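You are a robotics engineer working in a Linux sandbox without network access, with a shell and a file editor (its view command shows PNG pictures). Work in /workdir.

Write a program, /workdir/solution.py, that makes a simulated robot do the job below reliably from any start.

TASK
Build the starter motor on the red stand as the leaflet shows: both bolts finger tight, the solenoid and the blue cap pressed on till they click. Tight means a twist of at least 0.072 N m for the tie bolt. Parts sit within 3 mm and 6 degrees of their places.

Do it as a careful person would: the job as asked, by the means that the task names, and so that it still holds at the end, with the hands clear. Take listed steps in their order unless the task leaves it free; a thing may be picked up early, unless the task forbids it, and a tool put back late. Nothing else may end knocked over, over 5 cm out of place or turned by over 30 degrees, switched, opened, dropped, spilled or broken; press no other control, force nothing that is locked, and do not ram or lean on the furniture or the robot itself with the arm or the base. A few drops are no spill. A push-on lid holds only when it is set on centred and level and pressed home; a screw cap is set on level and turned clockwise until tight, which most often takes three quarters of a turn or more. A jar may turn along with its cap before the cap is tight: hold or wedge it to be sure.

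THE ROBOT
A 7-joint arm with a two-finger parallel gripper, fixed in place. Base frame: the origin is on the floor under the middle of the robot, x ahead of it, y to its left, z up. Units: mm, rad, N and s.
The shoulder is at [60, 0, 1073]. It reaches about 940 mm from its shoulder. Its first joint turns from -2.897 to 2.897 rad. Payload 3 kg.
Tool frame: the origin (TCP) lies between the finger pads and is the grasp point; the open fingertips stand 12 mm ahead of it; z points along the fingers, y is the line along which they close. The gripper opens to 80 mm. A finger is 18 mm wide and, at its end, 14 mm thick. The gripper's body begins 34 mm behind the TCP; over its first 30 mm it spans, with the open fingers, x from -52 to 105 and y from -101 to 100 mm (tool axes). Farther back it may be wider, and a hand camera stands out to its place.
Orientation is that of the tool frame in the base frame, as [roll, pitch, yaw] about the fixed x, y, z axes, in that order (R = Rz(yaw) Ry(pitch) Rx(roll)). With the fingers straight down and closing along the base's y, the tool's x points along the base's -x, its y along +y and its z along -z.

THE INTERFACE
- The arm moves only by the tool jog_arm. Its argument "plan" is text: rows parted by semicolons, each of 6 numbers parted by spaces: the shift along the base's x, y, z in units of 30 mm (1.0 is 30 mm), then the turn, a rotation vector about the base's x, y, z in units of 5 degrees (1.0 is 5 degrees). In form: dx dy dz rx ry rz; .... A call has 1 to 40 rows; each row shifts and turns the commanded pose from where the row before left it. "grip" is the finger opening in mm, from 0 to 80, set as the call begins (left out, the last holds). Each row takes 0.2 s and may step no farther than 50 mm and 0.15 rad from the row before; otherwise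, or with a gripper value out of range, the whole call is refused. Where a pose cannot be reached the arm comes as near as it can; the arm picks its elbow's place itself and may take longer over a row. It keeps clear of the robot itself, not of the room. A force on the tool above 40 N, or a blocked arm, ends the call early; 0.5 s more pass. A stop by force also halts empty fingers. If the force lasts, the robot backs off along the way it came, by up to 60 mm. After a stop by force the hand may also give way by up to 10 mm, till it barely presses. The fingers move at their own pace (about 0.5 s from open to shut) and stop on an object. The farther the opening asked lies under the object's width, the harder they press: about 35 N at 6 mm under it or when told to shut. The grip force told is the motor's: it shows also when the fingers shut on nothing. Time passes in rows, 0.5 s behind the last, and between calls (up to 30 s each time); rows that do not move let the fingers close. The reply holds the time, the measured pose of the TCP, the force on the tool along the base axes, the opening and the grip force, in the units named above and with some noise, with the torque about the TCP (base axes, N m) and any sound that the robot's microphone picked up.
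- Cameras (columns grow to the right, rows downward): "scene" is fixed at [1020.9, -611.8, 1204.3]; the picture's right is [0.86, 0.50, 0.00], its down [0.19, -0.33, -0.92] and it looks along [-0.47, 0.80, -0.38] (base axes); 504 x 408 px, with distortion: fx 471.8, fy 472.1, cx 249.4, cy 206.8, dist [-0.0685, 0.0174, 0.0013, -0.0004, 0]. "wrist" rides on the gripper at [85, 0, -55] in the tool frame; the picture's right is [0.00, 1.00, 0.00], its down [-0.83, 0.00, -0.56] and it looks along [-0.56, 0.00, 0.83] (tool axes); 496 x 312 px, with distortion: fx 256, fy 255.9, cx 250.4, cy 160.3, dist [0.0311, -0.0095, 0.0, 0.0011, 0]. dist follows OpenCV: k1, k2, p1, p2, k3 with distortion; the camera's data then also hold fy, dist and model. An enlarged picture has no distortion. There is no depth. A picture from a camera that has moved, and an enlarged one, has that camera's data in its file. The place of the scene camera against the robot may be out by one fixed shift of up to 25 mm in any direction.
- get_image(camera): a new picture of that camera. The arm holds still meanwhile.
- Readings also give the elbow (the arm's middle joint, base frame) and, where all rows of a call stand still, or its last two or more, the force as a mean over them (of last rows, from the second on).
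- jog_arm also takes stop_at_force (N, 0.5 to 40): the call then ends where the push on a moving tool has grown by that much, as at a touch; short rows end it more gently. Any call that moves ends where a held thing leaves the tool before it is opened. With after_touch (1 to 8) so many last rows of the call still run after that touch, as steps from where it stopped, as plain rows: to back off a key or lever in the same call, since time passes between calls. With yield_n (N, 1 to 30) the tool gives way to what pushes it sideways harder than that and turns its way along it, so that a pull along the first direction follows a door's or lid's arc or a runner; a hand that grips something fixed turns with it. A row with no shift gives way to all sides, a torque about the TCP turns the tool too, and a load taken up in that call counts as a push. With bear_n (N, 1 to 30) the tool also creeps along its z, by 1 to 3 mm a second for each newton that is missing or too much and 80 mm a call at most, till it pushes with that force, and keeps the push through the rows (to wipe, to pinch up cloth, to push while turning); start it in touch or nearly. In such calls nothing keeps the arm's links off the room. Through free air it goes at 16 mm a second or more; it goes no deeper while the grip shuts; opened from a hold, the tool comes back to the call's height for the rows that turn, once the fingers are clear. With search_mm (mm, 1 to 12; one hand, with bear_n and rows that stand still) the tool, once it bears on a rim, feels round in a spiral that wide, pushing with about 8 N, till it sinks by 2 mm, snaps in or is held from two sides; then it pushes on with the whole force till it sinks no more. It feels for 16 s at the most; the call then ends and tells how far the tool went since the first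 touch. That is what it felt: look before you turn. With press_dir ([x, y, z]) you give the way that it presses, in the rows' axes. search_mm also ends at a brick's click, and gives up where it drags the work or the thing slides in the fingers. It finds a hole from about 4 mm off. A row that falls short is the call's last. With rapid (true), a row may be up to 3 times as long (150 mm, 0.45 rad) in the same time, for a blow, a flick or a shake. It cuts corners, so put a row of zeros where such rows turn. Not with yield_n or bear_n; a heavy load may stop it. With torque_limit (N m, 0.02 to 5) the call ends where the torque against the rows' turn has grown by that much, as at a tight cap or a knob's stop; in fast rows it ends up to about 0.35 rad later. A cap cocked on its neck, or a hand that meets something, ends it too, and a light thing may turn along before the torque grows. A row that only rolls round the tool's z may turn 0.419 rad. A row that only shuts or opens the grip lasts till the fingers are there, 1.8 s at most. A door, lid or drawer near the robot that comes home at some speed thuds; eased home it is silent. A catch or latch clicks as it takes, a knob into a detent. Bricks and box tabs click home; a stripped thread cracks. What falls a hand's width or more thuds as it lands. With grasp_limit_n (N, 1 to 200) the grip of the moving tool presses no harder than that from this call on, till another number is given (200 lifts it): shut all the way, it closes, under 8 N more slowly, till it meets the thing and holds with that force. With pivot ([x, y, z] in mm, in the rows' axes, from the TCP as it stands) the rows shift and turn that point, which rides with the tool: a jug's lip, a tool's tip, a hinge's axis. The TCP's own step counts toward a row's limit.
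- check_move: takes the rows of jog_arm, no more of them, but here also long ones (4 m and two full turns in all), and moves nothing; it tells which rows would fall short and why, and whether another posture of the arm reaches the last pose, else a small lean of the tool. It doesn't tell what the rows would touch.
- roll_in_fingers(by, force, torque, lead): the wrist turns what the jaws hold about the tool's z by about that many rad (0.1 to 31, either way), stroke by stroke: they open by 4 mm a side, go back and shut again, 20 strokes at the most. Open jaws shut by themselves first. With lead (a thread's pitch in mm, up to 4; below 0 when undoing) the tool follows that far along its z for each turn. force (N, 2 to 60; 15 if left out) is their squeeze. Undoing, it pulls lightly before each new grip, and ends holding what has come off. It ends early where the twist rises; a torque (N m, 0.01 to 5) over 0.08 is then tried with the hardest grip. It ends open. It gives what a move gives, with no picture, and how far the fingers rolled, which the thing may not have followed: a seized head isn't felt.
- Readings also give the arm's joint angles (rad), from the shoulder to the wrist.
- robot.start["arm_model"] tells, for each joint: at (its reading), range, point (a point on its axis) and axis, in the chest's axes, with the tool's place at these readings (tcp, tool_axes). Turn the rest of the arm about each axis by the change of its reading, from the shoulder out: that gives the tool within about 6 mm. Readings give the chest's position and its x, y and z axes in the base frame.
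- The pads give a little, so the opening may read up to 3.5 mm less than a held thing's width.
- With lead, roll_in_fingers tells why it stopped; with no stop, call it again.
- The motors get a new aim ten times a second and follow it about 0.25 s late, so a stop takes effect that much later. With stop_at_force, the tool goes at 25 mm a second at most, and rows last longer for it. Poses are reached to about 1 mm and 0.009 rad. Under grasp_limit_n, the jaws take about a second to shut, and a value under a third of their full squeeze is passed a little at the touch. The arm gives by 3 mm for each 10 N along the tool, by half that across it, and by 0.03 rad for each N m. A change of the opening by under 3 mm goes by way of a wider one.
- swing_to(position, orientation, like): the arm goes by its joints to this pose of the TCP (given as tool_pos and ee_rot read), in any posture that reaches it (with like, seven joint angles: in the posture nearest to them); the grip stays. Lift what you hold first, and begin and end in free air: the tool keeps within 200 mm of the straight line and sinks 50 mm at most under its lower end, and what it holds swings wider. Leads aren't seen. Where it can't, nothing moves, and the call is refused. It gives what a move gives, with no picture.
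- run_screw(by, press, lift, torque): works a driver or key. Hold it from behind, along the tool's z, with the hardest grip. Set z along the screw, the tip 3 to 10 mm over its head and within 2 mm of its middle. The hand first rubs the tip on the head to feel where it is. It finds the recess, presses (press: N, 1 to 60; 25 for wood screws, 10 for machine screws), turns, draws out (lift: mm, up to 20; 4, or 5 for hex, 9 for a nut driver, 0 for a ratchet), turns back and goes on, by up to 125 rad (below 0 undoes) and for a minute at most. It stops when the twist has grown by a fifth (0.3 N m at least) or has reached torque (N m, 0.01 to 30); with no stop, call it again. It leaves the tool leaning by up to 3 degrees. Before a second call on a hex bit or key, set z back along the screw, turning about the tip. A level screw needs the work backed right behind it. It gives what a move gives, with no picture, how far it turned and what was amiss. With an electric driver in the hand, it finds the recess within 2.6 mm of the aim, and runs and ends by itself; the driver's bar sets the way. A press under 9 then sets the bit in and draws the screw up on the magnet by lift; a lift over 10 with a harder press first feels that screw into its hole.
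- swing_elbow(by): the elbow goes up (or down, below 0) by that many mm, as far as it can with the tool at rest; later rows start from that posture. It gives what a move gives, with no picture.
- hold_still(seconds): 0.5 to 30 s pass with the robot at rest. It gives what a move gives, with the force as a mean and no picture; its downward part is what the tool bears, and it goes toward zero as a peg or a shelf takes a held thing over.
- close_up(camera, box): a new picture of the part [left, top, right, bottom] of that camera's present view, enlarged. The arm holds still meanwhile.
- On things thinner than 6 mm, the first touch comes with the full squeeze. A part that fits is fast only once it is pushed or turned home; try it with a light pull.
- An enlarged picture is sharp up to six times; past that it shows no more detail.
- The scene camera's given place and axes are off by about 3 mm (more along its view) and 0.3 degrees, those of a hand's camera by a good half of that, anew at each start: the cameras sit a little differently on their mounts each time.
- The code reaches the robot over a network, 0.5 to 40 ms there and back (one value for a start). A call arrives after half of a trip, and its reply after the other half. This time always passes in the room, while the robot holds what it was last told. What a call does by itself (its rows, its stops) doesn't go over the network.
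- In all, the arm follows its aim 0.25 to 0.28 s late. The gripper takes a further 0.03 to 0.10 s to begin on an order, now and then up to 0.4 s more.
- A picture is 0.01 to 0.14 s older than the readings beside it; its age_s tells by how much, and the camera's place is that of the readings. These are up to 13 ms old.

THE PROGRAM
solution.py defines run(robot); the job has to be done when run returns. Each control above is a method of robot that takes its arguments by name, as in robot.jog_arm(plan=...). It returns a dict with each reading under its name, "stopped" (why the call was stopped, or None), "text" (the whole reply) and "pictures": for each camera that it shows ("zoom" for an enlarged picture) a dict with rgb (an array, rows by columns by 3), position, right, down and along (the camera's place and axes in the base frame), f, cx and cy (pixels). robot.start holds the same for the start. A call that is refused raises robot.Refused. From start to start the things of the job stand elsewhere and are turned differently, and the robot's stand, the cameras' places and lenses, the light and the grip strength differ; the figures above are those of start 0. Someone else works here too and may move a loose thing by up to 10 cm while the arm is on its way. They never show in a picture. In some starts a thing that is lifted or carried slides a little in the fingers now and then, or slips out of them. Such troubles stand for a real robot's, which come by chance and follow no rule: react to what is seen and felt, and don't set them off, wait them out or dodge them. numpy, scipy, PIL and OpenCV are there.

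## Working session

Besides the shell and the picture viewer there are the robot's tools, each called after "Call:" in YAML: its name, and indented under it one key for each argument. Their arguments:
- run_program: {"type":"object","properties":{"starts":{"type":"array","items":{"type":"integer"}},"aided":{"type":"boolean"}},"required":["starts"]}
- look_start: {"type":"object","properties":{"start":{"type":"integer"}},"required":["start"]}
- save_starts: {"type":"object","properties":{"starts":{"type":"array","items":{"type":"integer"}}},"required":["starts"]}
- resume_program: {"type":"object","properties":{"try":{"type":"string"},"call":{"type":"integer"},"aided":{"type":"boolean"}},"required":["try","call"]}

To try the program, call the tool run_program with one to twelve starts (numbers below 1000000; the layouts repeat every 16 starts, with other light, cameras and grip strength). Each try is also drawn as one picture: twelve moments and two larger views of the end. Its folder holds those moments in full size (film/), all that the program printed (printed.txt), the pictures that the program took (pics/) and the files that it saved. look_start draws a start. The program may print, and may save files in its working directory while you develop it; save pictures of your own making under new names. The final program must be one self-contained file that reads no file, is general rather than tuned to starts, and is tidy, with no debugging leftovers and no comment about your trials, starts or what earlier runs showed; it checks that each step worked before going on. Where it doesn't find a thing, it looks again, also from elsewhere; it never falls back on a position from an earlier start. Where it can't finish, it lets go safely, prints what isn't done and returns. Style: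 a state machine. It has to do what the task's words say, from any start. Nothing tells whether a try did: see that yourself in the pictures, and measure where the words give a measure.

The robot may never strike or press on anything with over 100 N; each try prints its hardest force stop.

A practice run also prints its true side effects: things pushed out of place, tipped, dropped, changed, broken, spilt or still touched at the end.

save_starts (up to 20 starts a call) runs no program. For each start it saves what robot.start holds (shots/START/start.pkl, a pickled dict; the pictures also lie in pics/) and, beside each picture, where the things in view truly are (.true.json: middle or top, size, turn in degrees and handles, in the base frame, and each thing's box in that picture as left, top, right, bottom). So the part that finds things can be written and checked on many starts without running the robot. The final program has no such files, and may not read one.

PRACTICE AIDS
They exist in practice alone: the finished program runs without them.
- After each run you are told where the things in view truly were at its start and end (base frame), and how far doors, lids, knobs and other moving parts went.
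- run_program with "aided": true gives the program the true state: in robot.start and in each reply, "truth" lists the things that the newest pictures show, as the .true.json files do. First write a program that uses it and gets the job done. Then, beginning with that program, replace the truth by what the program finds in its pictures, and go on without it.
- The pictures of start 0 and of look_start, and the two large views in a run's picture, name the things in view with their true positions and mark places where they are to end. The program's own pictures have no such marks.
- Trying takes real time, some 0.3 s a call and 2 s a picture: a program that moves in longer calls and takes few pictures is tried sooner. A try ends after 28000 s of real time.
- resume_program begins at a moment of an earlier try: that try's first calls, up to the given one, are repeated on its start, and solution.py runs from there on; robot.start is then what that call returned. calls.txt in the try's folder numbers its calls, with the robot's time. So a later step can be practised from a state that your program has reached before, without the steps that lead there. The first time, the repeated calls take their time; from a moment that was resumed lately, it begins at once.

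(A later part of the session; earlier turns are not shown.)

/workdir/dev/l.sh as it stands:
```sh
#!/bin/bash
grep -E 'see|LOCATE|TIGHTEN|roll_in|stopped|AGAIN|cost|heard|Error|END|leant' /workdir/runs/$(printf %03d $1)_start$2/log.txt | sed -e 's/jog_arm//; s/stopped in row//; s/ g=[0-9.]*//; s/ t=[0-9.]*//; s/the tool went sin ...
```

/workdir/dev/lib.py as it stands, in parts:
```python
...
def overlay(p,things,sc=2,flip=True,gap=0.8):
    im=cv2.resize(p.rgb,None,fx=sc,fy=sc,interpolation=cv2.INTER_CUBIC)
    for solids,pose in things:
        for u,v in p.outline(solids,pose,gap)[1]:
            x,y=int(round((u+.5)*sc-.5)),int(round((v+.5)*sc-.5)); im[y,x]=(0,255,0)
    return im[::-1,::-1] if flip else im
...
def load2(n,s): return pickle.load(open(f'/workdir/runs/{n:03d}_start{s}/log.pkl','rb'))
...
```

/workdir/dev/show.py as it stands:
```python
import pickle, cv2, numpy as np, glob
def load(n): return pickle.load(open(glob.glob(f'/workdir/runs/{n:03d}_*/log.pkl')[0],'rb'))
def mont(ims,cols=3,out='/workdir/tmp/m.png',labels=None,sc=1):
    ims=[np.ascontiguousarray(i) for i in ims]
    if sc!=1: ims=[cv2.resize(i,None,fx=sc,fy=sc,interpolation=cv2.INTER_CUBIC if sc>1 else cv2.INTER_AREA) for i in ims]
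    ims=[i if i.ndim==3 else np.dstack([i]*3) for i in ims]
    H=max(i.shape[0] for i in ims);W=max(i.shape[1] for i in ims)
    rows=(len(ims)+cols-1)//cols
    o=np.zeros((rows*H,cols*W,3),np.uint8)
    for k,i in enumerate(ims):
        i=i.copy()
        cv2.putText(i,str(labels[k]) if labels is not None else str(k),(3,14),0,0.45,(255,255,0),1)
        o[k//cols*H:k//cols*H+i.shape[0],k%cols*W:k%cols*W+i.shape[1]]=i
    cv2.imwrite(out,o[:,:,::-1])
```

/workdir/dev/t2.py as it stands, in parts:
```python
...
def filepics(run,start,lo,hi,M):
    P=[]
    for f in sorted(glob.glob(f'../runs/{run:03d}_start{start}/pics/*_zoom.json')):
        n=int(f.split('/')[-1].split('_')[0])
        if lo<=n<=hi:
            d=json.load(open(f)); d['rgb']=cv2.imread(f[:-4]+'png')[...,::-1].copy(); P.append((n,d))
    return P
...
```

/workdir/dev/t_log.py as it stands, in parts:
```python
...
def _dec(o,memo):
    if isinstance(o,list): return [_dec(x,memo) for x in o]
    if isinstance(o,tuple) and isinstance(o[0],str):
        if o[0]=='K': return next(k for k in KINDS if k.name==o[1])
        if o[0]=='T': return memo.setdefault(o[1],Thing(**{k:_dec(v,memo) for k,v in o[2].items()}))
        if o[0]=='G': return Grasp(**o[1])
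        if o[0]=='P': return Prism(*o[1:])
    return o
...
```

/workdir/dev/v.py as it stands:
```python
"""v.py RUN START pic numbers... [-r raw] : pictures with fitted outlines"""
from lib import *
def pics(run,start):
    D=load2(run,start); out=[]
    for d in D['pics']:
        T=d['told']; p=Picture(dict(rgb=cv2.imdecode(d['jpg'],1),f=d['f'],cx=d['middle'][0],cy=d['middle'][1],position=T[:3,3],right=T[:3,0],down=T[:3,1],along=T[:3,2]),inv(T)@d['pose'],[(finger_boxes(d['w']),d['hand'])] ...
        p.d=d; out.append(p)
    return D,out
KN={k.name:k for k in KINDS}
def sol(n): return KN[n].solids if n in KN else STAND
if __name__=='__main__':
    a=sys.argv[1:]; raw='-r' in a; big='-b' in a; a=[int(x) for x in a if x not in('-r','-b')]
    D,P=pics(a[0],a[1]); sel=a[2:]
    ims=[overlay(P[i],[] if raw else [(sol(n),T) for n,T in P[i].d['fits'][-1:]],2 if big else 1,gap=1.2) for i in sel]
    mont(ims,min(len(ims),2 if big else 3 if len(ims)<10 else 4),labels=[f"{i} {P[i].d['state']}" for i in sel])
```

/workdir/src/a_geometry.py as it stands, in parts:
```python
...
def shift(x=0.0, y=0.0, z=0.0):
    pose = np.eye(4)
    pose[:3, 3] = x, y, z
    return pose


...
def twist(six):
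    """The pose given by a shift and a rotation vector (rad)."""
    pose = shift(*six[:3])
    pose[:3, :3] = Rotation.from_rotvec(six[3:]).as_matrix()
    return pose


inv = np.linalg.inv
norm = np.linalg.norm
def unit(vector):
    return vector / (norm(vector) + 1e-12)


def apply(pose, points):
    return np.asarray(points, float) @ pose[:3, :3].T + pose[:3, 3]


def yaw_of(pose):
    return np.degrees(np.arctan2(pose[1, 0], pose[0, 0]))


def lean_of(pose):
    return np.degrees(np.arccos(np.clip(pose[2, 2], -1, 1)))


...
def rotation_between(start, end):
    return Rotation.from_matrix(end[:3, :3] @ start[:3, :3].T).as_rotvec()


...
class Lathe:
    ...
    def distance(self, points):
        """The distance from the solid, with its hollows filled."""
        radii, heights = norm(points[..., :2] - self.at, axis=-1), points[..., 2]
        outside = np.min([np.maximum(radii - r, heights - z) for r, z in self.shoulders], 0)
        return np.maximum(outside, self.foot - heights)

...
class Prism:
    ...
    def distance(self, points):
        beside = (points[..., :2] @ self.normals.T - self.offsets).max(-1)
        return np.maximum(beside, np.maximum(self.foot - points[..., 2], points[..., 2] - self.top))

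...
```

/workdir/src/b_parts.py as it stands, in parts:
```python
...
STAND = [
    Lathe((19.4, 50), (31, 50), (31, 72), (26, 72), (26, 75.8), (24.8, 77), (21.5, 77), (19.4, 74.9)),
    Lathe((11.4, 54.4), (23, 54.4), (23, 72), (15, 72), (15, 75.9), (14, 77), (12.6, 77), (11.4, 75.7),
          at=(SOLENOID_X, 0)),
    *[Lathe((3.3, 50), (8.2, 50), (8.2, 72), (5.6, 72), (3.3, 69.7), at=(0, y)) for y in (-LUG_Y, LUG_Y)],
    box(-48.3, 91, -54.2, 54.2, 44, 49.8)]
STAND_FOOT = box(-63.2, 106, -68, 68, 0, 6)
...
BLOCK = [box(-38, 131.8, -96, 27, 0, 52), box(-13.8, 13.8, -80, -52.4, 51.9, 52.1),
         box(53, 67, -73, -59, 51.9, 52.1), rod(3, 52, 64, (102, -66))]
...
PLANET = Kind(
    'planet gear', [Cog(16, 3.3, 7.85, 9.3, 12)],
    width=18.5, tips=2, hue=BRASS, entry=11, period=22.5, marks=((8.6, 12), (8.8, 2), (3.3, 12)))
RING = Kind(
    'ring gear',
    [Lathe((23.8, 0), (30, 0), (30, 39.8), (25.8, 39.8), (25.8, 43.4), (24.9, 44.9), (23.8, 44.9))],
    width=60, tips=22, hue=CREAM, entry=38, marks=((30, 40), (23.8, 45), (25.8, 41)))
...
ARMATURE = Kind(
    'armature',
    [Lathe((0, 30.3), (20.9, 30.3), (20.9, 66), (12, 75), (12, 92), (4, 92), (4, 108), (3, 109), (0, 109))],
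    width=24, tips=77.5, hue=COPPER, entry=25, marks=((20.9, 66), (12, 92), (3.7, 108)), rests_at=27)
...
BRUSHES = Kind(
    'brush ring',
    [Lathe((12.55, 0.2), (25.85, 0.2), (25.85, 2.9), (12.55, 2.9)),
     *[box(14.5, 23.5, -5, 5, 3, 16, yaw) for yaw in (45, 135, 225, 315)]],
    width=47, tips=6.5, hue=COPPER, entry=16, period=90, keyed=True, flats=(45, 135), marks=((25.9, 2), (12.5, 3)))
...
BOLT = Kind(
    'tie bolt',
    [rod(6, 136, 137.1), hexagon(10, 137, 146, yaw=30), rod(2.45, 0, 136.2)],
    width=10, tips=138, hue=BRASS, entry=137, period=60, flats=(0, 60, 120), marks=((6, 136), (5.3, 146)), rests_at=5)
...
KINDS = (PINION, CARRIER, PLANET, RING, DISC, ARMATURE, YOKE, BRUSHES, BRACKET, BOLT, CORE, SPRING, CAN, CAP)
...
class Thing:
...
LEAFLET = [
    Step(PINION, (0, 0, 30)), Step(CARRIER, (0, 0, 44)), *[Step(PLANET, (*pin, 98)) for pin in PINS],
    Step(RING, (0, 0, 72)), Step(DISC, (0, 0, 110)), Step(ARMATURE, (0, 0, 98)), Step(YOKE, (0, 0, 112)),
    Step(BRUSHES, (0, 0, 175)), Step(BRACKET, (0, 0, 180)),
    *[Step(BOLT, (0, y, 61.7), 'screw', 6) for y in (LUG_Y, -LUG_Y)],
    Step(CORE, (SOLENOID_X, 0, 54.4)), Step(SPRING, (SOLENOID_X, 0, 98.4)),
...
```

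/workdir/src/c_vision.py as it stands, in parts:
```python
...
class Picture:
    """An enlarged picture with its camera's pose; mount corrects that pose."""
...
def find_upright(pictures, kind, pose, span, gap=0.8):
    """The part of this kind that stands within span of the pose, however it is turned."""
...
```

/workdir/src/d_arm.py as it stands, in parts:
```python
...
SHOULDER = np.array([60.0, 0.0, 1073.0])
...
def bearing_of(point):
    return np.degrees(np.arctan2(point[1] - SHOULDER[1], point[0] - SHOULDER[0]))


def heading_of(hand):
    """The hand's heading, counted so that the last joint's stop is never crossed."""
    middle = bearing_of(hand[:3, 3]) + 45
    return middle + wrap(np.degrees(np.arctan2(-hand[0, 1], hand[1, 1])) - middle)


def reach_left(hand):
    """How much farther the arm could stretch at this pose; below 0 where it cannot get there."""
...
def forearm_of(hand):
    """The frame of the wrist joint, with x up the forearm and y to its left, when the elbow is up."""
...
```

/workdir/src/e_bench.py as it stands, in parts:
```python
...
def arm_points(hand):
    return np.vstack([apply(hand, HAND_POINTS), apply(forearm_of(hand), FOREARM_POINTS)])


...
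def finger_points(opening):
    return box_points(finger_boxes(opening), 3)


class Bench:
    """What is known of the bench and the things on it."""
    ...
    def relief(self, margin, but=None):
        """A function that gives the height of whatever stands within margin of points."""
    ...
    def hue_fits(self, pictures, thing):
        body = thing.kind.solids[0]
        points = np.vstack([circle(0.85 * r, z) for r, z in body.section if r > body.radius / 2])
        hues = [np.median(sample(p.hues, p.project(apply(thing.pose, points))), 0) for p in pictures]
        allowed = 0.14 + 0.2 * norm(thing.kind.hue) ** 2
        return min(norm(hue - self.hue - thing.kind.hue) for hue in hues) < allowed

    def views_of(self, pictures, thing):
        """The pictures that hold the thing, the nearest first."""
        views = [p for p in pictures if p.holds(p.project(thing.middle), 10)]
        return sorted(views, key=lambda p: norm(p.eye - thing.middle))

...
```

View /workdir/tmp/m.png

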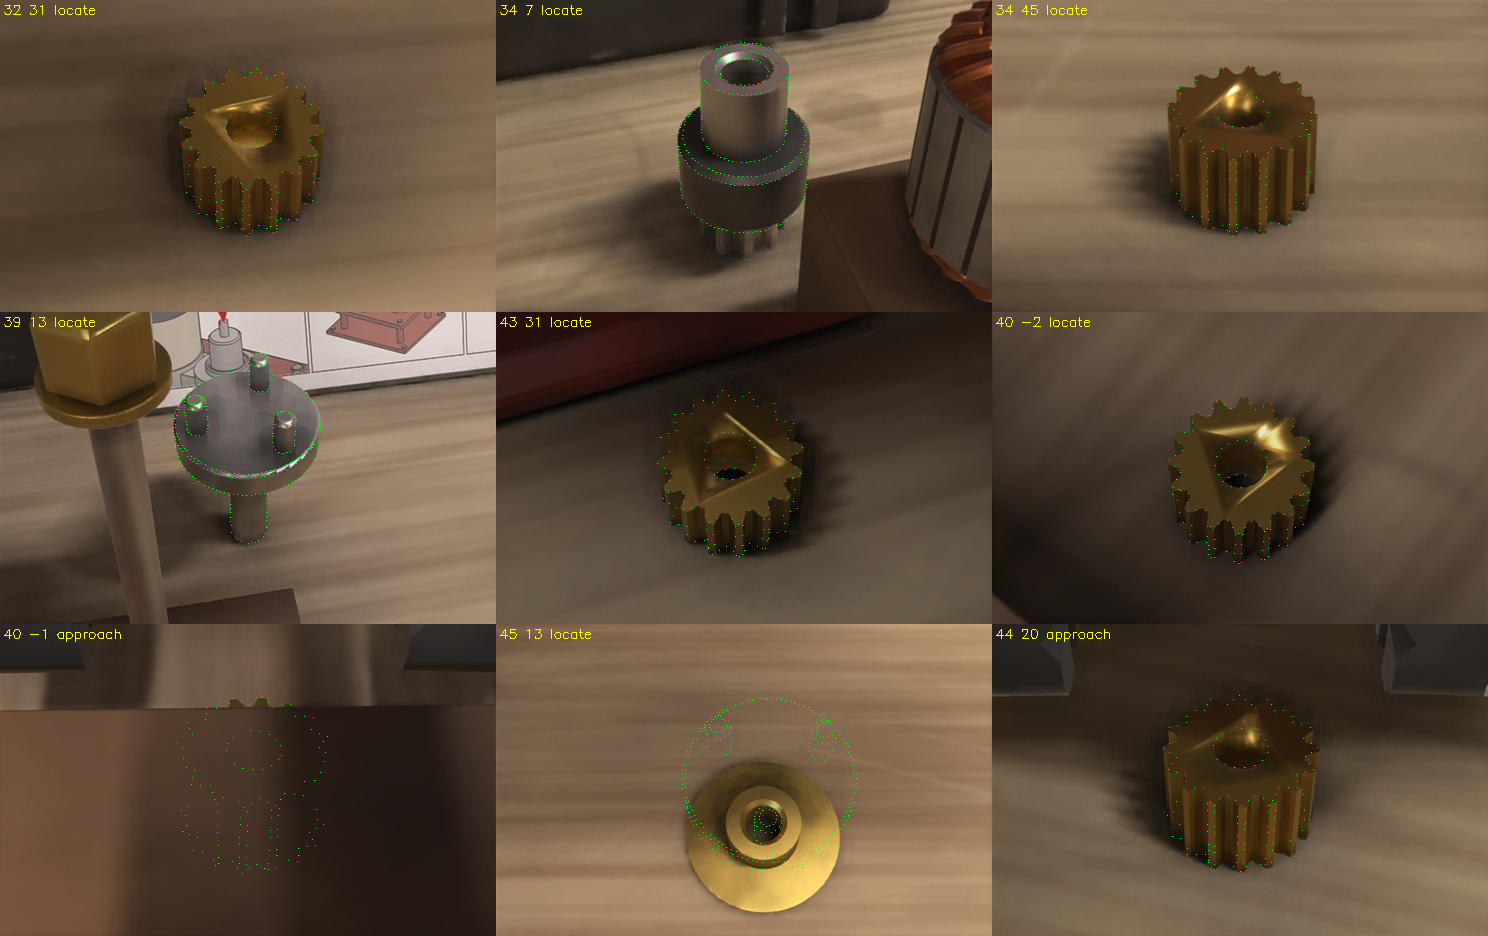

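```bash
cd /workdir/dev && cat t1.py; cat > q.py <<'E'
from lib import *
exec(open('t_log.py').read().split("def _enc")[1].join(["def _enc",""]).split("def _snap")[0])
def bench_at(D,n):
    d=[s for c,s in D['snaps'].items() if c<=n][-1]; memo={}
    b=Bench(d['stand'])
    for k,v in d['bench'].items(): setattr(b,k,_dec(v,memo))
    return b,_dec(d['job']['part'],memo),_dec(d['job']['grasp'],memo)
if __name__=='__main__':
  for s in (32,34,39,43):
    D=load2(24,s)
    for n,st,stop,aim,pose,*_ in D['errs']:
        if st=='take' and stop:
            b,part,g=bench_at(D,n-1)
            pts=np.vstack([arm_points(pose),apply(pose,finger_points(g.opening))]); res=[]
            for name,solids,T in [('stand',[*STAND,STAND_FOOT],b.stand),('block',BLOCK,b.block),('clutter',b.clutter,b.chart.frame)]+[(t.kind.name,t.kind.solids,t.pose) for t in b.loose if t is not part]:
                d=np.min([so.distance(apply(inv(T),pts)) for so in solids],0); i=d.argmin(); res.append((round(d[i],1),name,apply(inv(pose),pts[i]).round(),apply(inv(T),pts[i]).round()))
            print(s,n,'tilt',round(180-lean_of(pose)),*[f'{a} {b_} {c} {d_};' for a,b_,c,d_ in sorted(res,key=lambda r:r[0])[:3] if a<25])
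E
python3 q.py; cp q.py snap.py; python3 -c "
import json,glob
print(glob.glob('/workdir/shots/0/*/*'), glob.glob('/workdir/shots/*'))
for t in json.load(open(glob.glob('/workdir/shots/2/pics/*scene.true.json')[0]))['things'] if isinstance(json.load(open(glob.glob('/workdir/shots/2/pics/*scene.true.json')[0])),dict) else json.load(open(glob.glob('/workdir/shots/2/pics/*scene.true.json')[0])): print(str(t)[:200])
" | tail -12
```

```text
from v import *
src=open('t_log.py').read(); exec(src[src.index('def _dec'):src.index('def _snap')])
def restore(s):
    memo={}; b=Bench(s['stand'])
    for k,v in s['bench'].items(): setattr(b,k,_dec(v,memo))
    return b,{k:_dec(v,memo) for k,v in s['job'].items()}
def why(b,hand,op,but):
    out=[]
    for sol_,pose in b.obstacles_near(hand[:3,3],200,but):
        c=b.crowding(hand,op,[(sol_,pose)])-b.crowding(hand,op,[])
        if c>1: out.append((len(sol_),six(inv(b.stand)@pose)[:3].round().tolist(),round(c)))
    return out
if __name__=='__main__':
  for r in (16,20):
    D,P=pics(r,4)
    for c,s in D['snaps'].items():
        b,j=restore(s)
        if s['state']=='approach' and j['grasp'].cost>20:
            g=j['grasp']; t=j['part']; print(t.kind.name,posture_cost(t.pose@g.grip),why(b,t.pose@g.grip,g.opening,t),why(b,g.place@g.grip,t.kind.width+6,t))
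  print([(c.corners+[-520,-260]).tolist() for c in b.clutter])
32 194 tilt 15 0.0 tie bolt [ -45.   22. -145.] [  5.  -1. 145.]; 7.3 clutter [  45.  -61. -100.] [422. 424. 131.]; 11.1 block [-52. -13. -56.] [116.  36.  63.];
32 205 tilt 15 0.3 tie bolt [ -45.   22. -145.] [  5.  -1. 145.]; 7.7 clutter [  45.  -61. -100.] [421. 424. 131.]; 11.2 block [-52. -13. -56.] [116.  37.  63.];
32 216 tilt 15 1.8 tie bolt [ -45.   -5. -145.] [  5.   5. 146.]; 9.3 stand [ 15. 102. -34.] [-53.  11.  59.]; 11.3 block [-52.  19. -56.] [133. -10.  63.];
32 227 tilt 15 2.1 tie bolt [ -45.   22. -145.] [  7.  -1. 146.]; 6.2 clutter [  45.  -61. -100.] [423. 424. 130.]; 11.2 block [-52. -13. -56.] [118.  36.  63.];
32 239 tilt 15 0.4 tie bolt [ -45.   22. -145.] [  5.  -1. 146.]; 7.5 clutter [  45.  -61. -100.] [422. 423. 130.]; 11.1 block [-52.  19. -56.] [122.   5.  63.];
34 88 tilt 30 0.1 tie bolt [  38.  -74. -100.] [  2.   1. 135.]; 0.3 armature [ 74. -16. -52.] [  2. -21.  53.]; 6.1 block [118.  16. -52.] [-19. -66.  58.];
34 101 tilt 37 -2.8 armature [ 21. -54. -41.] [ 5.  8. 87.]; -1.0 tie bolt [  -3. -102.  -60.] [ -2.   4. 140.]; 12.8 block [118. -16. -52.] [-51. -65.  63.];
34 114 tilt 38 -3.2 armature [ 21. -54. -41.] [ 5.  7. 87.]; -1.6 tie bolt [  -3. -102.  -60.] [ -2.   3. 141.]; 13.5 block [118. -16. -52.] [-52. -65.  63.];
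34 206 tilt 49 -6.0 block [  21. -102.  -34.] [-26. -27.  46.]; 6.0 armature [ -21. -102.  -34.] [-27.   1.  51.];
34 218 tilt 49 -6.2 block [  21. -102.  -34.] [-27. -24.  46.]; 6.4 armature [ -15. -102.  -34.] [-27.  -1.  46.];
34 230 tilt 49 -5.7 block [  21. -102.  -34.] [-26. -25.  46.]; 6.0 armature [ -15. -102.  -34.] [-27.  -2.  47.];
34 239 tilt 49 -5.7 block [  21. -102.  -34.] [-27. -25.  46.]; 6.6 armature [ -15. -102.  -34.] [-27.  -1.  46.];
34 247 tilt 50 -4.6 block [ 21. -95. -34.] [-32. -25.  47.]; 5.3 armature [ -15. -102.  -34.] [-26.  -1.  48.];
34 248 tilt 50 -4.7 block [ 21. -95. -34.] [-33. -25.  47.]; 5.5 armature [ -15. -102.  -34.] [-26.  -1.  48.];
39 111 tilt 20 0.5 tie bolt [  54.    7. -105.] [  6.  -3. 137.]; 6.4 tie bolt [  45.   64. -113.] [ -1.  13. 148.]; 15.8 block [118.   3. -58.] [104. -47.  76.];
39 121 tilt 20 0.1 tie bolt [  45.   15. -106.] [ -1.   5. 142.]; 5.3 tie bolt [  45.   64. -113.] [ -1.  11. 148.]; 14.9 block [118.   3. -58.] [104. -48.  76.];
39 131 tilt 20 -1.1 tie bolt [  45.   15. -106.] [ -1.   4. 141.]; 4.2 tie bolt [  45.   64. -113.] [ -0.  10. 148.]; 13.7 block [118.   3. -58.] [104. -49.  76.];
39 142 tilt 20 -0.4 tie bolt [  45.   15. -106.] [ -0.   5. 141.]; 4.8 tie bolt [  45.   64. -113.] [ -0.  11. 147.]; 14.9 block [118.   3. -58.] [104. -48.  76.];
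39 154 tilt 20 0.1 tie bolt [  54.    7. -105.] [  5.  -4. 137.]; 6.0 tie bolt [  45.   64. -113.] [ -2.  11. 148.]; 14.9 block [118.   3. -58.] [103. -48.  76.];
43 142 tilt 0 4.6 solenoid can [ 21.  75. -34.] [-11.  23.  61.]; 6.4 clutter [118. -16. -52.] [555. 466.  79.]; 9.1 stand [-9. 31. 12.] [56. 73. 15.];
43 151 tilt 0 4.4 solenoid can [ 21.  68. -41.] [-5. 25. 67.]; 6.3 clutter [118. -16. -95.] [555. 467. 122.]; 8.9 stand [-6. 31. 12.] [57. 75. 15.];
43 162 tilt 0 4.7 solenoid can [ 21.  75. -34.] [-12.  23.  61.]; 6.9 clutter [118. -16. -52.] [555. 466.  79.]; 9.0 stand [-9. 16. 12.] [42. 75. 15.];
43 171 tilt 0 4.5 solenoid can [ 21.  68. -41.] [-6. 25. 67.]; 6.9 clutter [118. -16. -95.] [556. 466. 122.]; 8.9 stand [-6. 19. 12.] [47. 77. 15.];
43 183 tilt 0 3.4 solenoid can [ 21.  68. -41.] [-6. 23. 67.]; 5.8 clutter [118. -16. -95.] [556. 467. 121.]; 8.8 stand [-6. 31. 12.] [59. 76. 15.];
{'name': 'ring gear', 'centre': [745.0, 205.0, 762.0], 'size': [60.0, 60.0, 45.0], 'yaw': -45.0, 'tilt': 0, 'foot_top_z': [740.0, 785.0], 'box': [282, 325, 330, 381]}
{'name': 'bearing disc', 'centre': [559.0, 244.0, 746.0], 'size': [47.0, 47.0, 13.0], 'yaw': -137.0, 'tilt': 0, 'foot_top_z': [740.0, 753.0], 'box': [204, 295, 233, 313]}
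{'name': 'rewound armature', 'centre': [300.0, 752.0, 822.0], 'size': [42.0, 42.0, 109.0], 'yaw': -45.0, 'tilt': 0, 'foot_top_z': [767.0, 876.0], 'box': [268, 147, 283, 179]}
{'name': 'field yoke', 'centre': [501.0, 653.0, 774.0], 'size': [60.0, 60.0, 68.0], 'yaw': 109.0, 'tilt': 0, 'foot_top_z': [740.0, 808.0], 'box': [307, 193, 336, 229]}
{'name': 'brush ring', 'centre': [722.0, 481.0, 748.0], 'size': [52.0, 52.0, 16.0], 'yaw': -54.0, 'tilt': 0, 'foot_top_z': [740.0, 756.0], 'box': [364, 268, 394, 288]}
{'name': 'rear bracket', 'centre': [594.0, 328.0, 754.0], 'size': [60.0, 90.0, 29.0], 'yaw': -133.0, 'tilt': 0, 'foot_top_z': [740.0, 769.0], 'box': [250, 271, 285, 302]}
{'name': 'solenoid core', 'centre': [562.0, 558.0, 768.0], 'size': [22.0, 22.0, 56.0], 'yaw': -165.0, 'tilt': 0, 'foot_top_z': [740.0, 796.0], 'box': [317, 219, 329, 246]}
{'name': 'return spring', 'centre': [339.0, 654.0, 802.0], 'size': [12.0, 12.0, 21.0], 'yaw': -41.0, 'tilt': 0, 'foot_top_z': [792.0, 813.0], 'box': [262, 182, 267, 190]}
{'name': 'tie bolt', 'centre': [340.0, 714.0, 818.0], 'size': [13.0, 13.0, 146.0], 'yaw': -45.0, 'tilt': 2, 'foot_top_z': [745.0, 891.0], 'box': [278, 146, 283, 185]}
{'name': 'tie bolt', 'centre': [374.0, 680.0, 818.0], 'size': [13.0, 13.0, 146.0], 'yaw': -45.0, 'tilt': 2, 'foot_top_z': [745.0, 891.0], 'box': [281, 150, 287, 190]}
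{'name': 'solenoid can', 'centre': [686.0, 270.0, 781.0], 'size': [44.0, 44.0, 82.0], 'yaw': -129.0, 'tilt': 0, 'foot_top_z': [740.0, 822.0], 'box': [279, 273, 311, 333]}
{'name': 'dust cap', 'centre': [641.0, 493.0, 747.0], 'size': [27.0, 27.0, 14.0], 'yaw': 20.0, 'tilt': 0, 'foot_top_z': [740.0, 754.0], 'box': [333, 256, 348, 269]}
```

```bash
cd /workdir/dev && cat > world.py <<'E'
from lib import *
import json
NAMES={'rewound armature':'armature','dust cap':'blue cap'}
KN={k.name:k for k in KINDS}
def truth(n):
    out=[]
    for f in sorted(glob.glob(f'/workdir/shots/{n}/pics/*.true.json')):
        d=json.load(open(f)); d=d['things'] if isinstance(d,dict) else d
        for t in d:
            if not any(t['name']==o['name'] and t.get('centre')==o.get('centre') for o in out): out.append(t)
    return out
if __name__=='__main__':
    for t in truth(2):
        if NAMES.get(t['name'],t['name']) not in KN: print({k:v for k,v in t.items() if k!='box'})
    for n in range(16):
        T=truth(n); print(n,sum(NAMES.get(t['name'],t['name']) in KN for t in T),[(t['name'][:8],t.get('centre'),t.get('yaw')) for t in T if t['name'] in('leaflet','tool box','toolbox')])
E
python3 world.py | cut -c1-220
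```

```text
0 16 []
1 16 []
2 15 []
3 16 []
4 16 []
5 16 []
6 16 []
7 16 []
8 16 []
9 16 []
10 16 []
11 16 []
12 16 []
13 16 []
14 16 []
15 16 []
```

```bash
cd /workdir/dev && cat > maps.py <<'E'
from snap import *
RUNS={0:(24,32),1:(23,17),2:(24,34),3:(24,35),4:(23,4),5:(24,37),6:(24,38),7:(24,39),8:(24,40),9:(23,25),10:(24,42),11:(24,43),12:(24,44),13:(24,45)}
def first_bench(l):
    D=load2(*RUNS[l]); c=[c for c,s in D['snaps'].items() if s['state'] in('choose','locate')] or [max(D['snaps'])]
    return bench_at(D,c[0])[0]
def draw(b,sc=0.42):
    X=np.stack(np.broadcast_arrays(np.arange(-520,660,1/sc)[None],np.arange(339,-260,-1/sc)[:,None],0),-1)
    h=b.relief(0)(apply(b.stand,X))-b.height
    im=cv2.applyColorMap(np.clip(h*1.3,0,255).astype(np.uint8),cv2.COLORMAP_TURBO)[...,::-1].copy()
    for t in b.loose:
        p=apply(inv(b.stand),t.pose[:3,3]); 
        if t.kind not in(BOLT,ARMATURE): cv2.putText(im,t.kind.name.split()[-1][:4] if t.kind not in (RING,BRUSHES) else t.kind.name[:4],(int((p[0]+520)*sc)+5,int((339-p[1])*sc)),0,0.35,(255,255,255),1)
    im[-1]=255; im[:,-1]=255
    return im
if __name__=='__main__':
    B={l:first_bench(l) for l in RUNS}
    mont([draw(b) for b in B.values()],3,labels=[f'{l} sh={apply(inv(b.stand),SHOULDER)[:2].round()} n={len(b.loose)}' for l,b in B.items()])
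E
python3 maps.py
```

```text
(no output)
```

View /workdir/tmp/m.png

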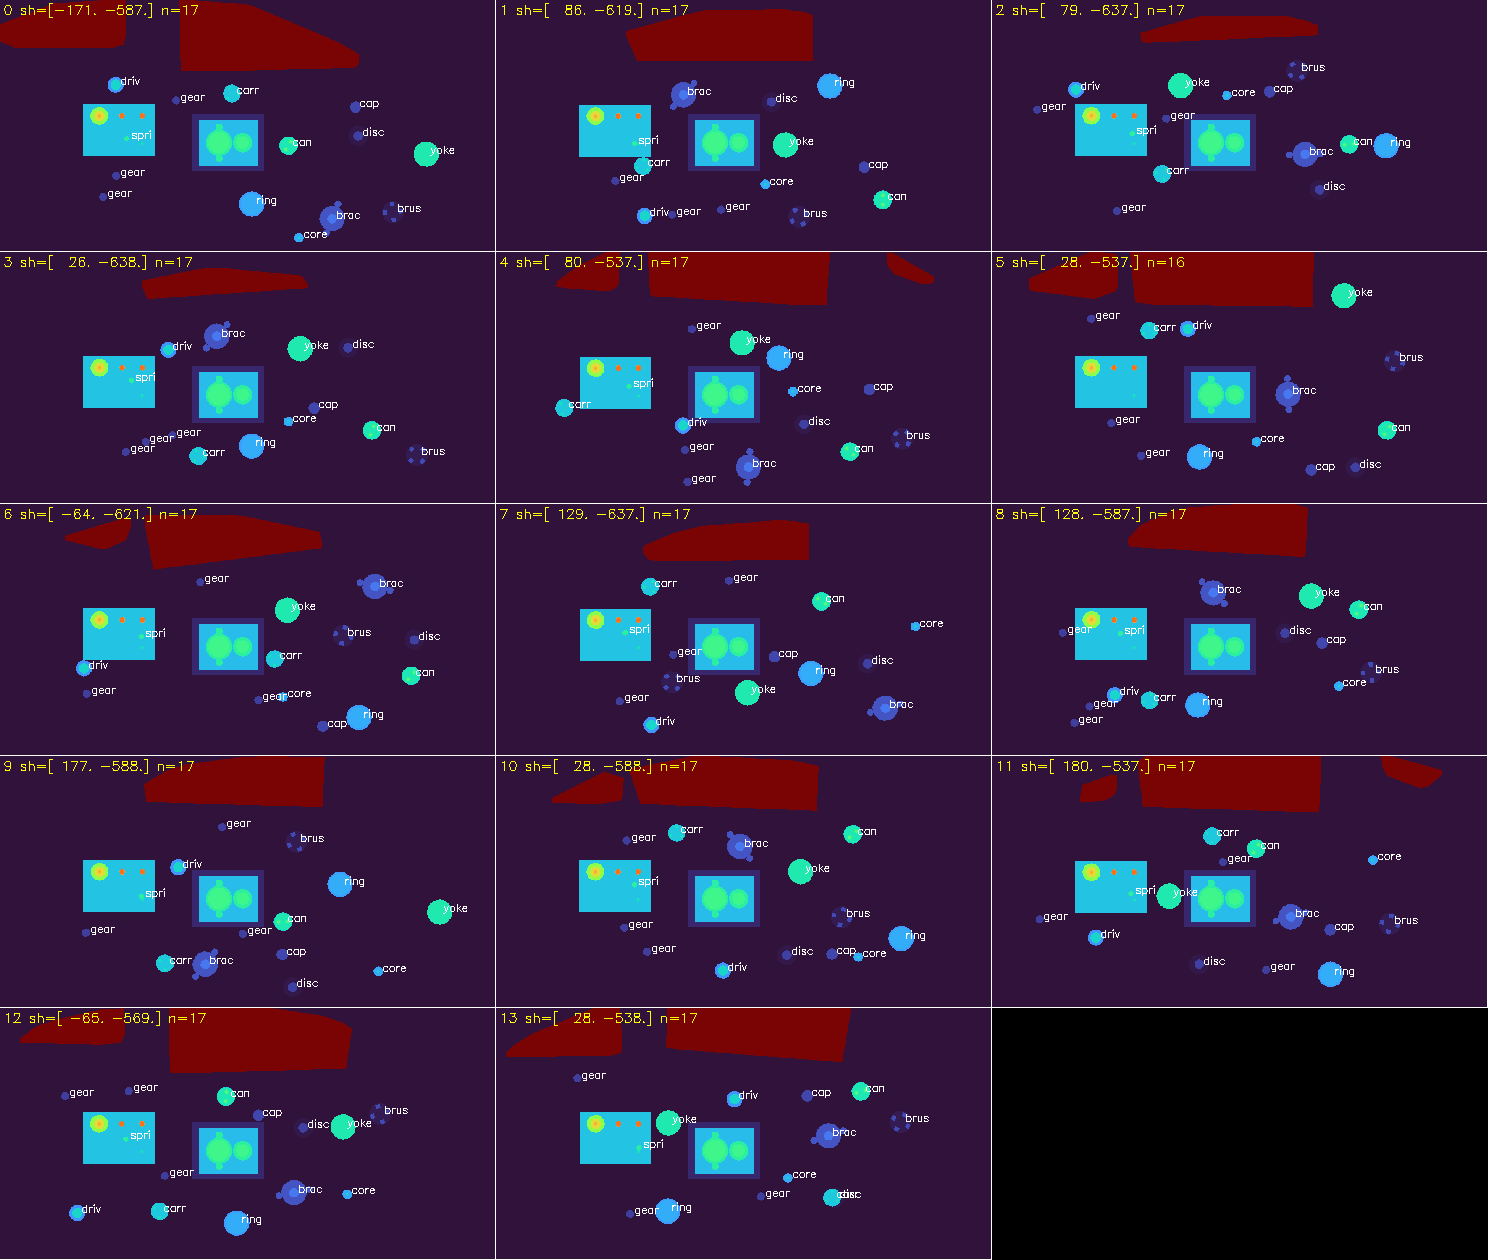

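```bash
cd /workdir/dev && cat t2.py; cat > q.py <<'E'
from snap import *
D=load2(24,38)
for n,st,stop,aim,pose,_,el,q in D['errs']:
    if 176<=n<=186 or 189<=n<=192: print(n,st,aim[:3,3],round(heading_of(aim)-bearing_of(aim[:3,3])),round(180-lean_of(aim)),round(reach_left(aim)),round(reach_left(pose)),np.array(q))
# largest true stretch reached, and the forearm model's error
import pickle
M=pickle.load(open('/workdir/shots/0/start.pkl','rb'))['arm_model']
def fk(q):
    T=shift(z=1072.8); out=[]
    for a,p,ax,v in zip(M['at'],M['point'],M['axis'],q):
        out.append((apply(T,p),T[:3,:3]@ax)); T=T@shift(*p)@twist(np.r_[0,0,0,unit(np.array(ax))*(v-a)])@shift(*-np.array(p))
    return out
R=[]
for s in (32,34,35,38,39,40,42,43,44):
    for n,st,stop,aim,pose,_,el,q in load2(24,s)['errs']:
        J=fk(q); F=forearm_of(pose)
        R.append((s,n,norm(J[4][0]-SHOULDER),708-reach_left(pose),norm(F[:3,3]-SHOULDER),norm(J[4][0]-F[:3,3]),np.degrees(np.arccos(abs(J[4][1]@F[:3,0]).clip(0,1))),np.degrees(np.arccos((J[5][1]@F[:3,1]).clip(-1,1))),norm((aim-pose)[:3,3]),q[3]))
R=np.array(R); print(np.percentile(R[:,5:8],[50,90,99,100],axis=0)); S=R[np.argsort(-R[:,2])]; print(S[:60:5])
E
python3 q.py
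```

```text
from v import *
import json
def filepics(run,start,lo,hi,M):
    P=[]
    for f in sorted(glob.glob(f'../runs/{run:03d}_start{start}/pics/*_zoom.json')):
        n=int(f.split('/')[-1].split('_')[0])
        if lo<=n<=hi:
            d=json.load(open(f)); d['rgb']=cv2.imread(f[:-4]+'png')[...,::-1].copy(); P.append((n,d))
    return P
if __name__=='__main__':
    D,_=pics(13,3); s=D['snaps'][61]
    P=filepics(13,3,70,140,s['mount']); print({k:v for k,v in P[0][1].items() if k!='rgb'})
    P=[Picture(d,s['mount']) for n,d in P]
    mont([mosaic(P[:len(P)//2],s['stand'],res=1,x=(-400,250),y=(-100,350)),mosaic(P[len(P)//2:],s['stand'],res=1,x=(-400,250),y=(-100,350))],2)
177 locate [ 681.63 -533.22  845.09] 55 16 5 7 [-0.72  1.13 -0.06  0.92  0.34  0.97 -1.18]
179 approach [ 695.5  -529.88  782.02] 175 15 10 -11 [-0.74  1.34 -0.04  0.5   0.24  1.25 -1.36]
181 take [ 695.53 -529.75  771.96] 175 15 8 -10 [-0.8   1.3   0.14  0.57  0.06  1.22 -1.35]
182 take [ 695.53 -529.75  771.96] 175 15 8 -11 [-0.79  1.36  0.15  0.46  0.05  1.27 -1.34]
183 take [ 695.53 -529.75  771.96] 175 15 8 -11 [-0.79  1.36  0.15  0.46  0.05  1.27 -1.34]
184 take [ 695.53 -529.75  771.96] 175 15 8 -11 [-0.78  1.39  0.15  0.42  0.05  1.28 -1.33]
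185 take [ 695.53 -529.75  761.76] 175 15 6 -12 [-0.78  1.36  0.15  0.48  0.04  1.24 -1.33]
186 take [ 687.6 -527.5  837.6] 72 11 -12 -12 [-0.78  1.36  0.15  0.48  0.04  1.24 -1.33]
189 locate [ 681.84 -528.5   845.04] 35 16 21 21 [-0.77  1.05  0.07  1.07  0.14  0.81 -0.74]
191 approach [ 695.76 -530.03  781.96] 175 15 9 -11 [-0.78  1.33  0.15  0.51 -0.01  1.25 -1.24]
[[ 13.2    6.19   8.56]
 [ 36.2   16.72  23.58]
 [ 78.75  31.7   53.35]
 [175.99  33.27 177.12]]
[[ 38.   183.   719.42 719.38 719.47   3.2    2.52   1.96  72.42   0.46]
 [ 38.   231.   719.41 719.39 719.43   2.46   2.29   1.67  73.84   0.48]
 [ 38.   208.   719.4  719.42 719.45   2.91   2.08   1.49  73.47   0.48]
 [ 38.   222.   719.4  719.4  719.44   2.21   2.1    1.63   0.     0.48]
 [ 38.   197.   719.33 719.31 719.35   2.68   2.12   1.86  81.08   0.5 ]
 [ 38.   236.   719.32 719.21 719.24   2.55   2.11   1.64   1.28   0.5 ]
 [ 38.   196.   719.27 719.08 719.12   3.22   2.2    1.95  73.76   0.51]
 [ 38.   234.   719.23 719.3  719.34   2.21   1.77   1.63   0.14   0.51]
 [ 38.   200.   719.12 719.3  719.34   3.64   1.74   1.77   3.07   0.52]
 [ 35.   597.   708.73 705.   705.    27.63  20.02  17.93   2.11   0.81]
 [ 39.    53.   707.55 706.08 706.08  14.84  10.56  10.46   2.74   0.83]
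 [ 34.   203.   706.67 699.38 704.21   7.15   2.36   4.62   7.96   0.85]]
```

```bash
cd /workdir/dev && cat > q.py <<'E'
from t2 import *
from snap import bench_at
ims=[]
for start,name,pos in ((33,'bearing disc',(777,-50,740)),(37,'return spring',None),(45,'planet carrier',(488,325,746))):
    D=load2(24,start); s=D['snaps'][19]; b=bench_at(D,60)[0]
    P=[Picture(d,s['mount']) for n,d in filepics(24,start,20,52,s['mount'])]
    print(start,len(P),sorted((Counter(st.kind.name for st in LEAFLET)-Counter(t.kind.name for t in b.loose)).elements()),b.hue)
    if pos is None: pos=apply(b.block,(70,-40,52))
    t=Thing(KN[name],shift(*pos)); V=b.views_of(P,t)[:3]
    f=find_upright(V,t.kind,t.pose,4,1.5); print(len(V),f.score,b.hue_fits(V,t))
    for p in (V+V+V)[:3]: ims.append(overlay(p,[(t.kind.solids,f.pose)],1,gap=3))
mont(ims,3)
E
python3 q.py
```

```text
33 19 ['planet gear'] [0.15 0.21]
3 0.8427965202537377 True
37 19 ['return spring'] [0.17 0.18]
2 0.015450870678186011 False
45 19 [] [0.19 0.22]
3 0.6993127519829876 True
```

View /workdir/tmp/m.png

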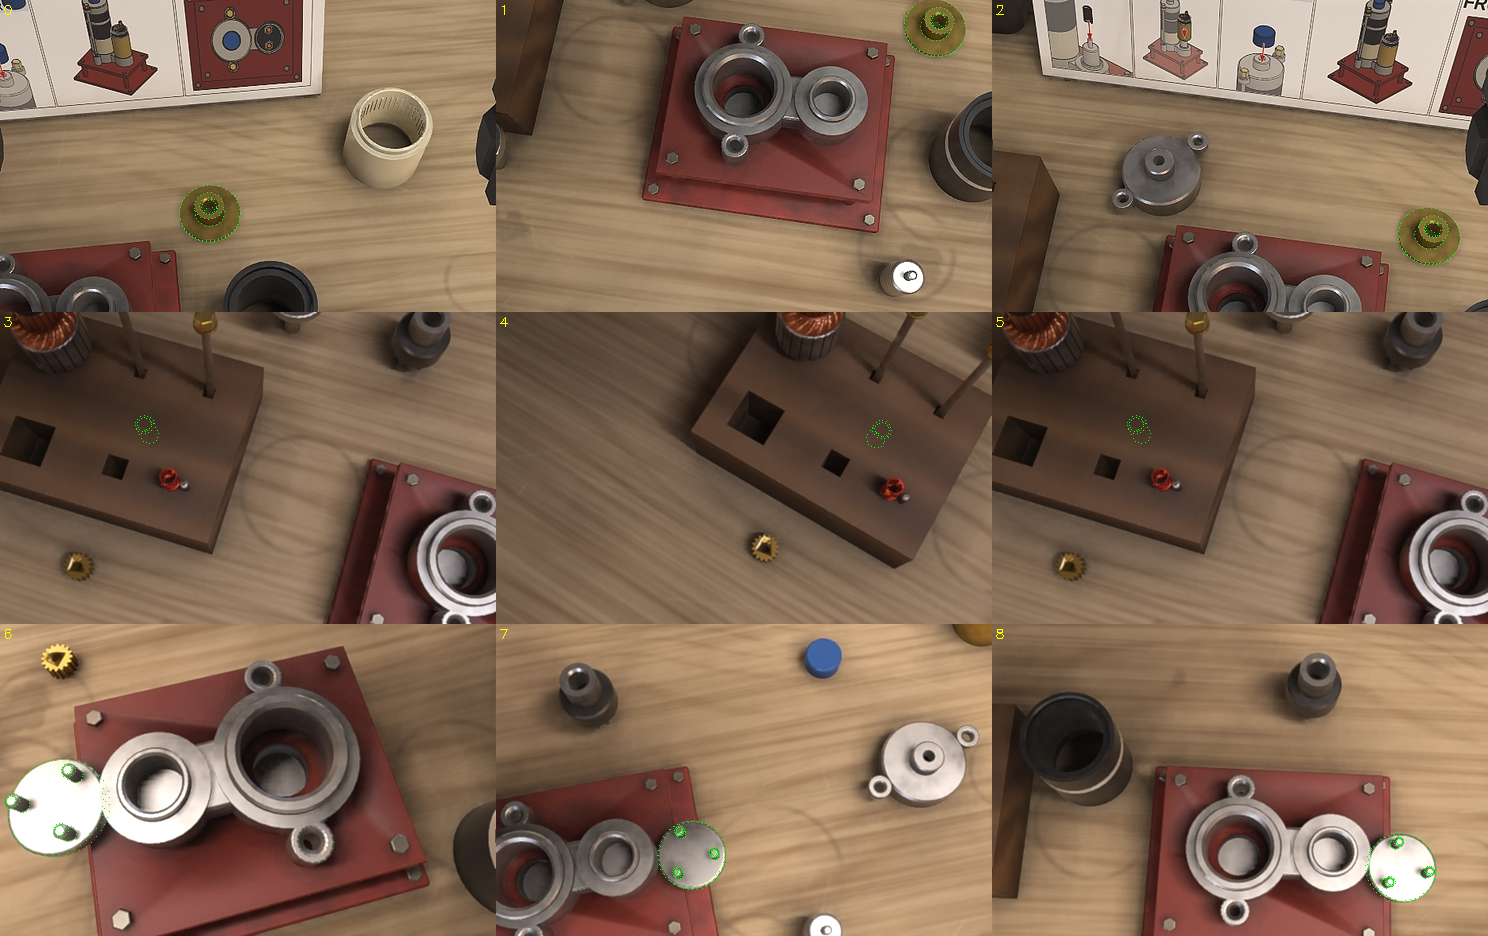

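```bash
cd /workdir && dev/l.sh 24 44 160 | sed -n 3,34p; cd dev; python3 v.py 24 44 16 18 22 24 28 10; python3 - <<'E'
from snap import *
D=load2(24,33); b=bench_at(D,200)[0]
print([(t.kind.name,t.pose[:2,3].round(),round(t.score,2)) for t in b.loose if t.kind is PLANET])
for s in (32,34,35,38,40,42,43):
    D=load2(24,s); b=bench_at(D,2000)[0]; print(s,round(yaw_of(b.fitted[1].pose)%120,1), end='; ')
E
```

```text
LOCATE pinion drive call=78 cpu=68 real=432
  see [7] 0.81 stand[-337.09 -148.22 -0.00 0.00 0.00 -0.00] 
  see [7] 0.81 stand[-337.09 -148.22 -0.00 0.00 0.00 -0.00] 
  grasp cost 2.5 tilt 0 open 38
  see [8] 0.74 stand[-337.08 -148.18 -0.04 0.00 0.00 0.00] 
  see [9] 0.72 stand[-337.64 -148.51 -0.16 0.12 0.02 -0.00] 
  see [10] 0.69 stand[0.64 -0.01 82.99 0.34 -0.21 -44.99] grip[0.20 0.16 -1.02 0.18 -0.49 -0.15]
    #95  32 F8 p=[629.7, -63.3, 855.0] F=[0.6, -1.8, -1.3] w=23.5  17: TOUCH
    #96  4 SEARCH p=[628.9, -64.2, 829.6] F=[0.8, -1.0, -1.7] w=23.1 went: [-0.7, -1.0, -25.5] |  4: SANK; RESET
  see [11, 12] 0.71 stand[-0.45 0.13 30.23 -0.01 0.13 -45.00] 
LOCATE planet carrier call=102 cpu=71 real=492
  see [13] 0.66 stand[-140.84 -144.28 -0.00 0.00 0.00 56.48] 
  see [13] 0.66 stand[-140.84 -144.28 -0.00 0.00 0.00 56.48] 
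  grasp cost 0.2 tilt 0 open 56
  see [14] 0.72 stand[-140.95 -144.24 -0.05 -0.00 0.00 56.39] 
  see [15] 0.74 stand[-141.64 -144.98 -0.11 -0.22 -0.14 56.55] 
  see [16] 0.31 stand[0.20 0.71 100.71 -0.11 0.07 5.82] grip[0.45 0.96 0.97 0.26 0.33 -5.86]
  see [16] 0.42 stand[0.59 1.14 99.91 -0.14 0.01 -0.04] grip[-0.08 0.74 1.76 0.35 0.31 0.01]
  see [17, 18] 0.66 stand[-0.02 -0.97 43.95 0.02 0.08 0.36] 
LOCATE planet gear call=121 cpu=81 real=554
  see [19] 0.67 stand[-366.28 129.98 -0.00 0.00 -0.00 62.11] 
  see [19] 0.67 stand[-366.28 129.98 -0.00 0.00 -0.00 62.11] 
  grasp cost 3.9 tilt 0 open 32.5
  see [20] 0.52 stand[-366.16 130.03 -0.21 0.00 -0.00 62.19] 
  see [21] 0.61 stand[-366.33 129.95 -0.21 0.04 0.01 62.05] 
  see [22] 0.68 stand[-1.43 13.08 117.06 -0.09 -0.13 45.25] grip[0.12 0.28 0.21 -0.28 -0.03 0.13]
    #137  20 F8 p=[643.1, -64.8, 852.0] F=[-0.6, 1.0, 1.0] w=17.0  19: TOUCH
  see [23, 24] 0.60 stand[0.26 13.72 97.99 0.01 -0.02 45.25] 
LOCATE planet gear call=143 cpu=87 real=600
  see [25] 0.64 stand[-128.85 -60.04 -0.00 0.00 0.00 22.65] 
  see [25] 0.64 stand[-128.85 -60.04 -0.00 0.00 0.00 22.65] 
  grasp cost 5.9 tilt 10 open 32.5
[('planet gear', array([589., 323.]), np.float64(0.54)), ('planet gear', array([520.,  71.]), np.float64(0.38))]
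32 75.1; 34 75.8; 35 75.0; 38 30.7; 40 74.8; 42 73.1; 43 72.7; 
```

View /workdir/tmp/m.png

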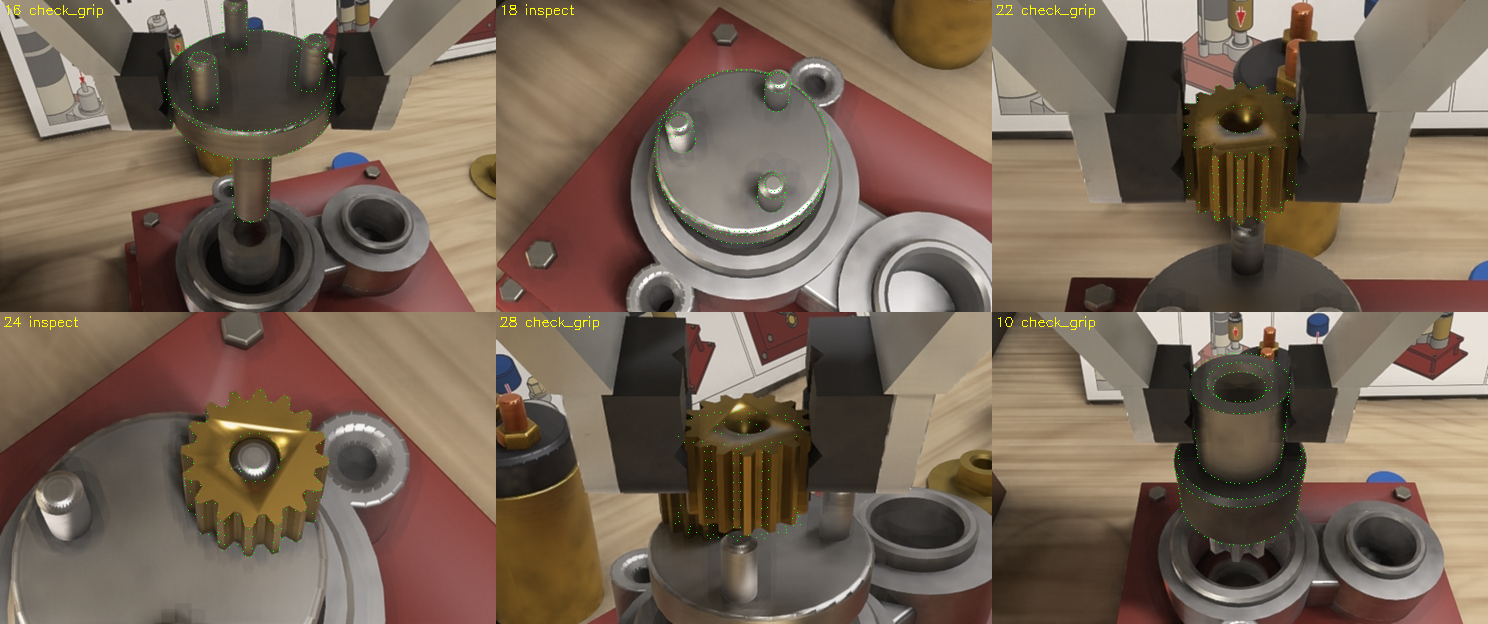

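```bash
cd /workdir && sed -n '/call=143/,/#161/p' runs/024_start44/log.txt | sed -e 's/jog_arm//; s/ t=[0-9.]*//' | grep -v "^[A-Z]" | tail -14 | cut -c1-190; cd dev; python3 - <<'E'
from snap import *
# lateral error of the pose against the aim, by state
for s in (32,35,38,44):
    D=load2(24,s); E=np.array([(pose-aim)[:3,3] for n,st,stop,aim,pose,*_ in D['errs'] if not stop and st in('insert','take','carry') and norm((pose-aim)[:3,3])<5])
    R=np.array([np.degrees(rotation_between(aim,pose)) for n,st,stop,aim,pose,*_ in D['errs'] if not stop and st in('insert','take','carry') and norm((pose-aim)[:3,3])<5])
    print(s,len(E),E.std(0),R.std(0))
E
```

```text
    #149  4 {} p=[569.2, 64.3, 771.1] F=[0.2, 0.1, 0.2] w=32.8 g=0.2 
    #150  9 {'stop_at_force': 5} p=[569.6, 64.1, 756.0] F=[0.0, -0.1, -0.7] w=32.8 g=0.1 
    #151  2 {'grip': 0.0} p=[569.5, 63.8, 756.1] F=[-0.2, -0.1, -0.1] w=16.5 g=24.5 
  see [27] 0.70 stand[-128.37 -60.42 -0.24 -0.04 0.05 22.36] 
    #153  31 {} p=[620.2, -52.5, 873.1] F=[0.3, 0.5, -0.4] w=16.5 g=24.1 
  see [28] 0.22 stand[-12.53 -8.54 116.73 -0.27 -0.21 -89.65] grip[0.88 0.75 1.03 0.16 0.02 -0.00]
  see [28] 0.29 stand[-17.57 -13.30 118.20 -8.79 -8.60 -89.36] grip[4.35 0.97 -0.81 0.21 11.96 0.42]
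    #155  8 {} p=[623.4, -55.1, 869.4] F=[0.7, -0.1, 0.5] w=16.5 g=24.0 
    #156  4 {} p=[623.4, -55.2, 869.3] F=[-0.3, 0.5, 0.3] w=16.5 g=24.1 
    #157  20 {'stop_at_force': 8} p=[623.4, -55.2, 865.9] F=[-1.1, 0.0, 0.7] w=16.5 g=23.8 stopped in row 9: TOUCH
    #158  4 {'bear_n': 10, 'search_mm': 3, 'press_dir': [0, 0, -1]} p=[623.8, -57.6, 864.2] F=[2.0, 0.8, 8.7] w=16.5 g=24.8 the tool went since the first touch: [0.1, -2.4, -1.5]
    #159  16 {'stop_at_force': 8} p=[622.6, -58.7, 863.8] F=[-0.2, 0.3, 1.1] w=16.5 g=24.3 stopped in row 6: TOUCH
    #160  4 {'bear_n': 10, 'search_mm': 3, 'press_dir': [0, 0, -1]} p=[619.4, -69.1, 860.5] F=[1.8, 6.3, 8.4] w=16.5 g=24.7 the tool went since the first touch: [-3.6, -10.5, -3.1]
    #161  12 {'stop_at_force': 8} p=[619.2, -69.0, 859.8] F=[-1.8, 2.0, 1.9] w=16.5 g=24.2 stopped in row 6: TOUCH
32 44 [0.65 0.51 0.97] [0.1  0.13 0.15]
35 120 [0.55 0.73 0.71] [0.14 0.14 0.15]
38 49 [0.56 0.64 0.66] [0.11 0.12 0.18]
44 42 [1.11 0.79 1.52] [0.33 0.82 1.6 ]
```

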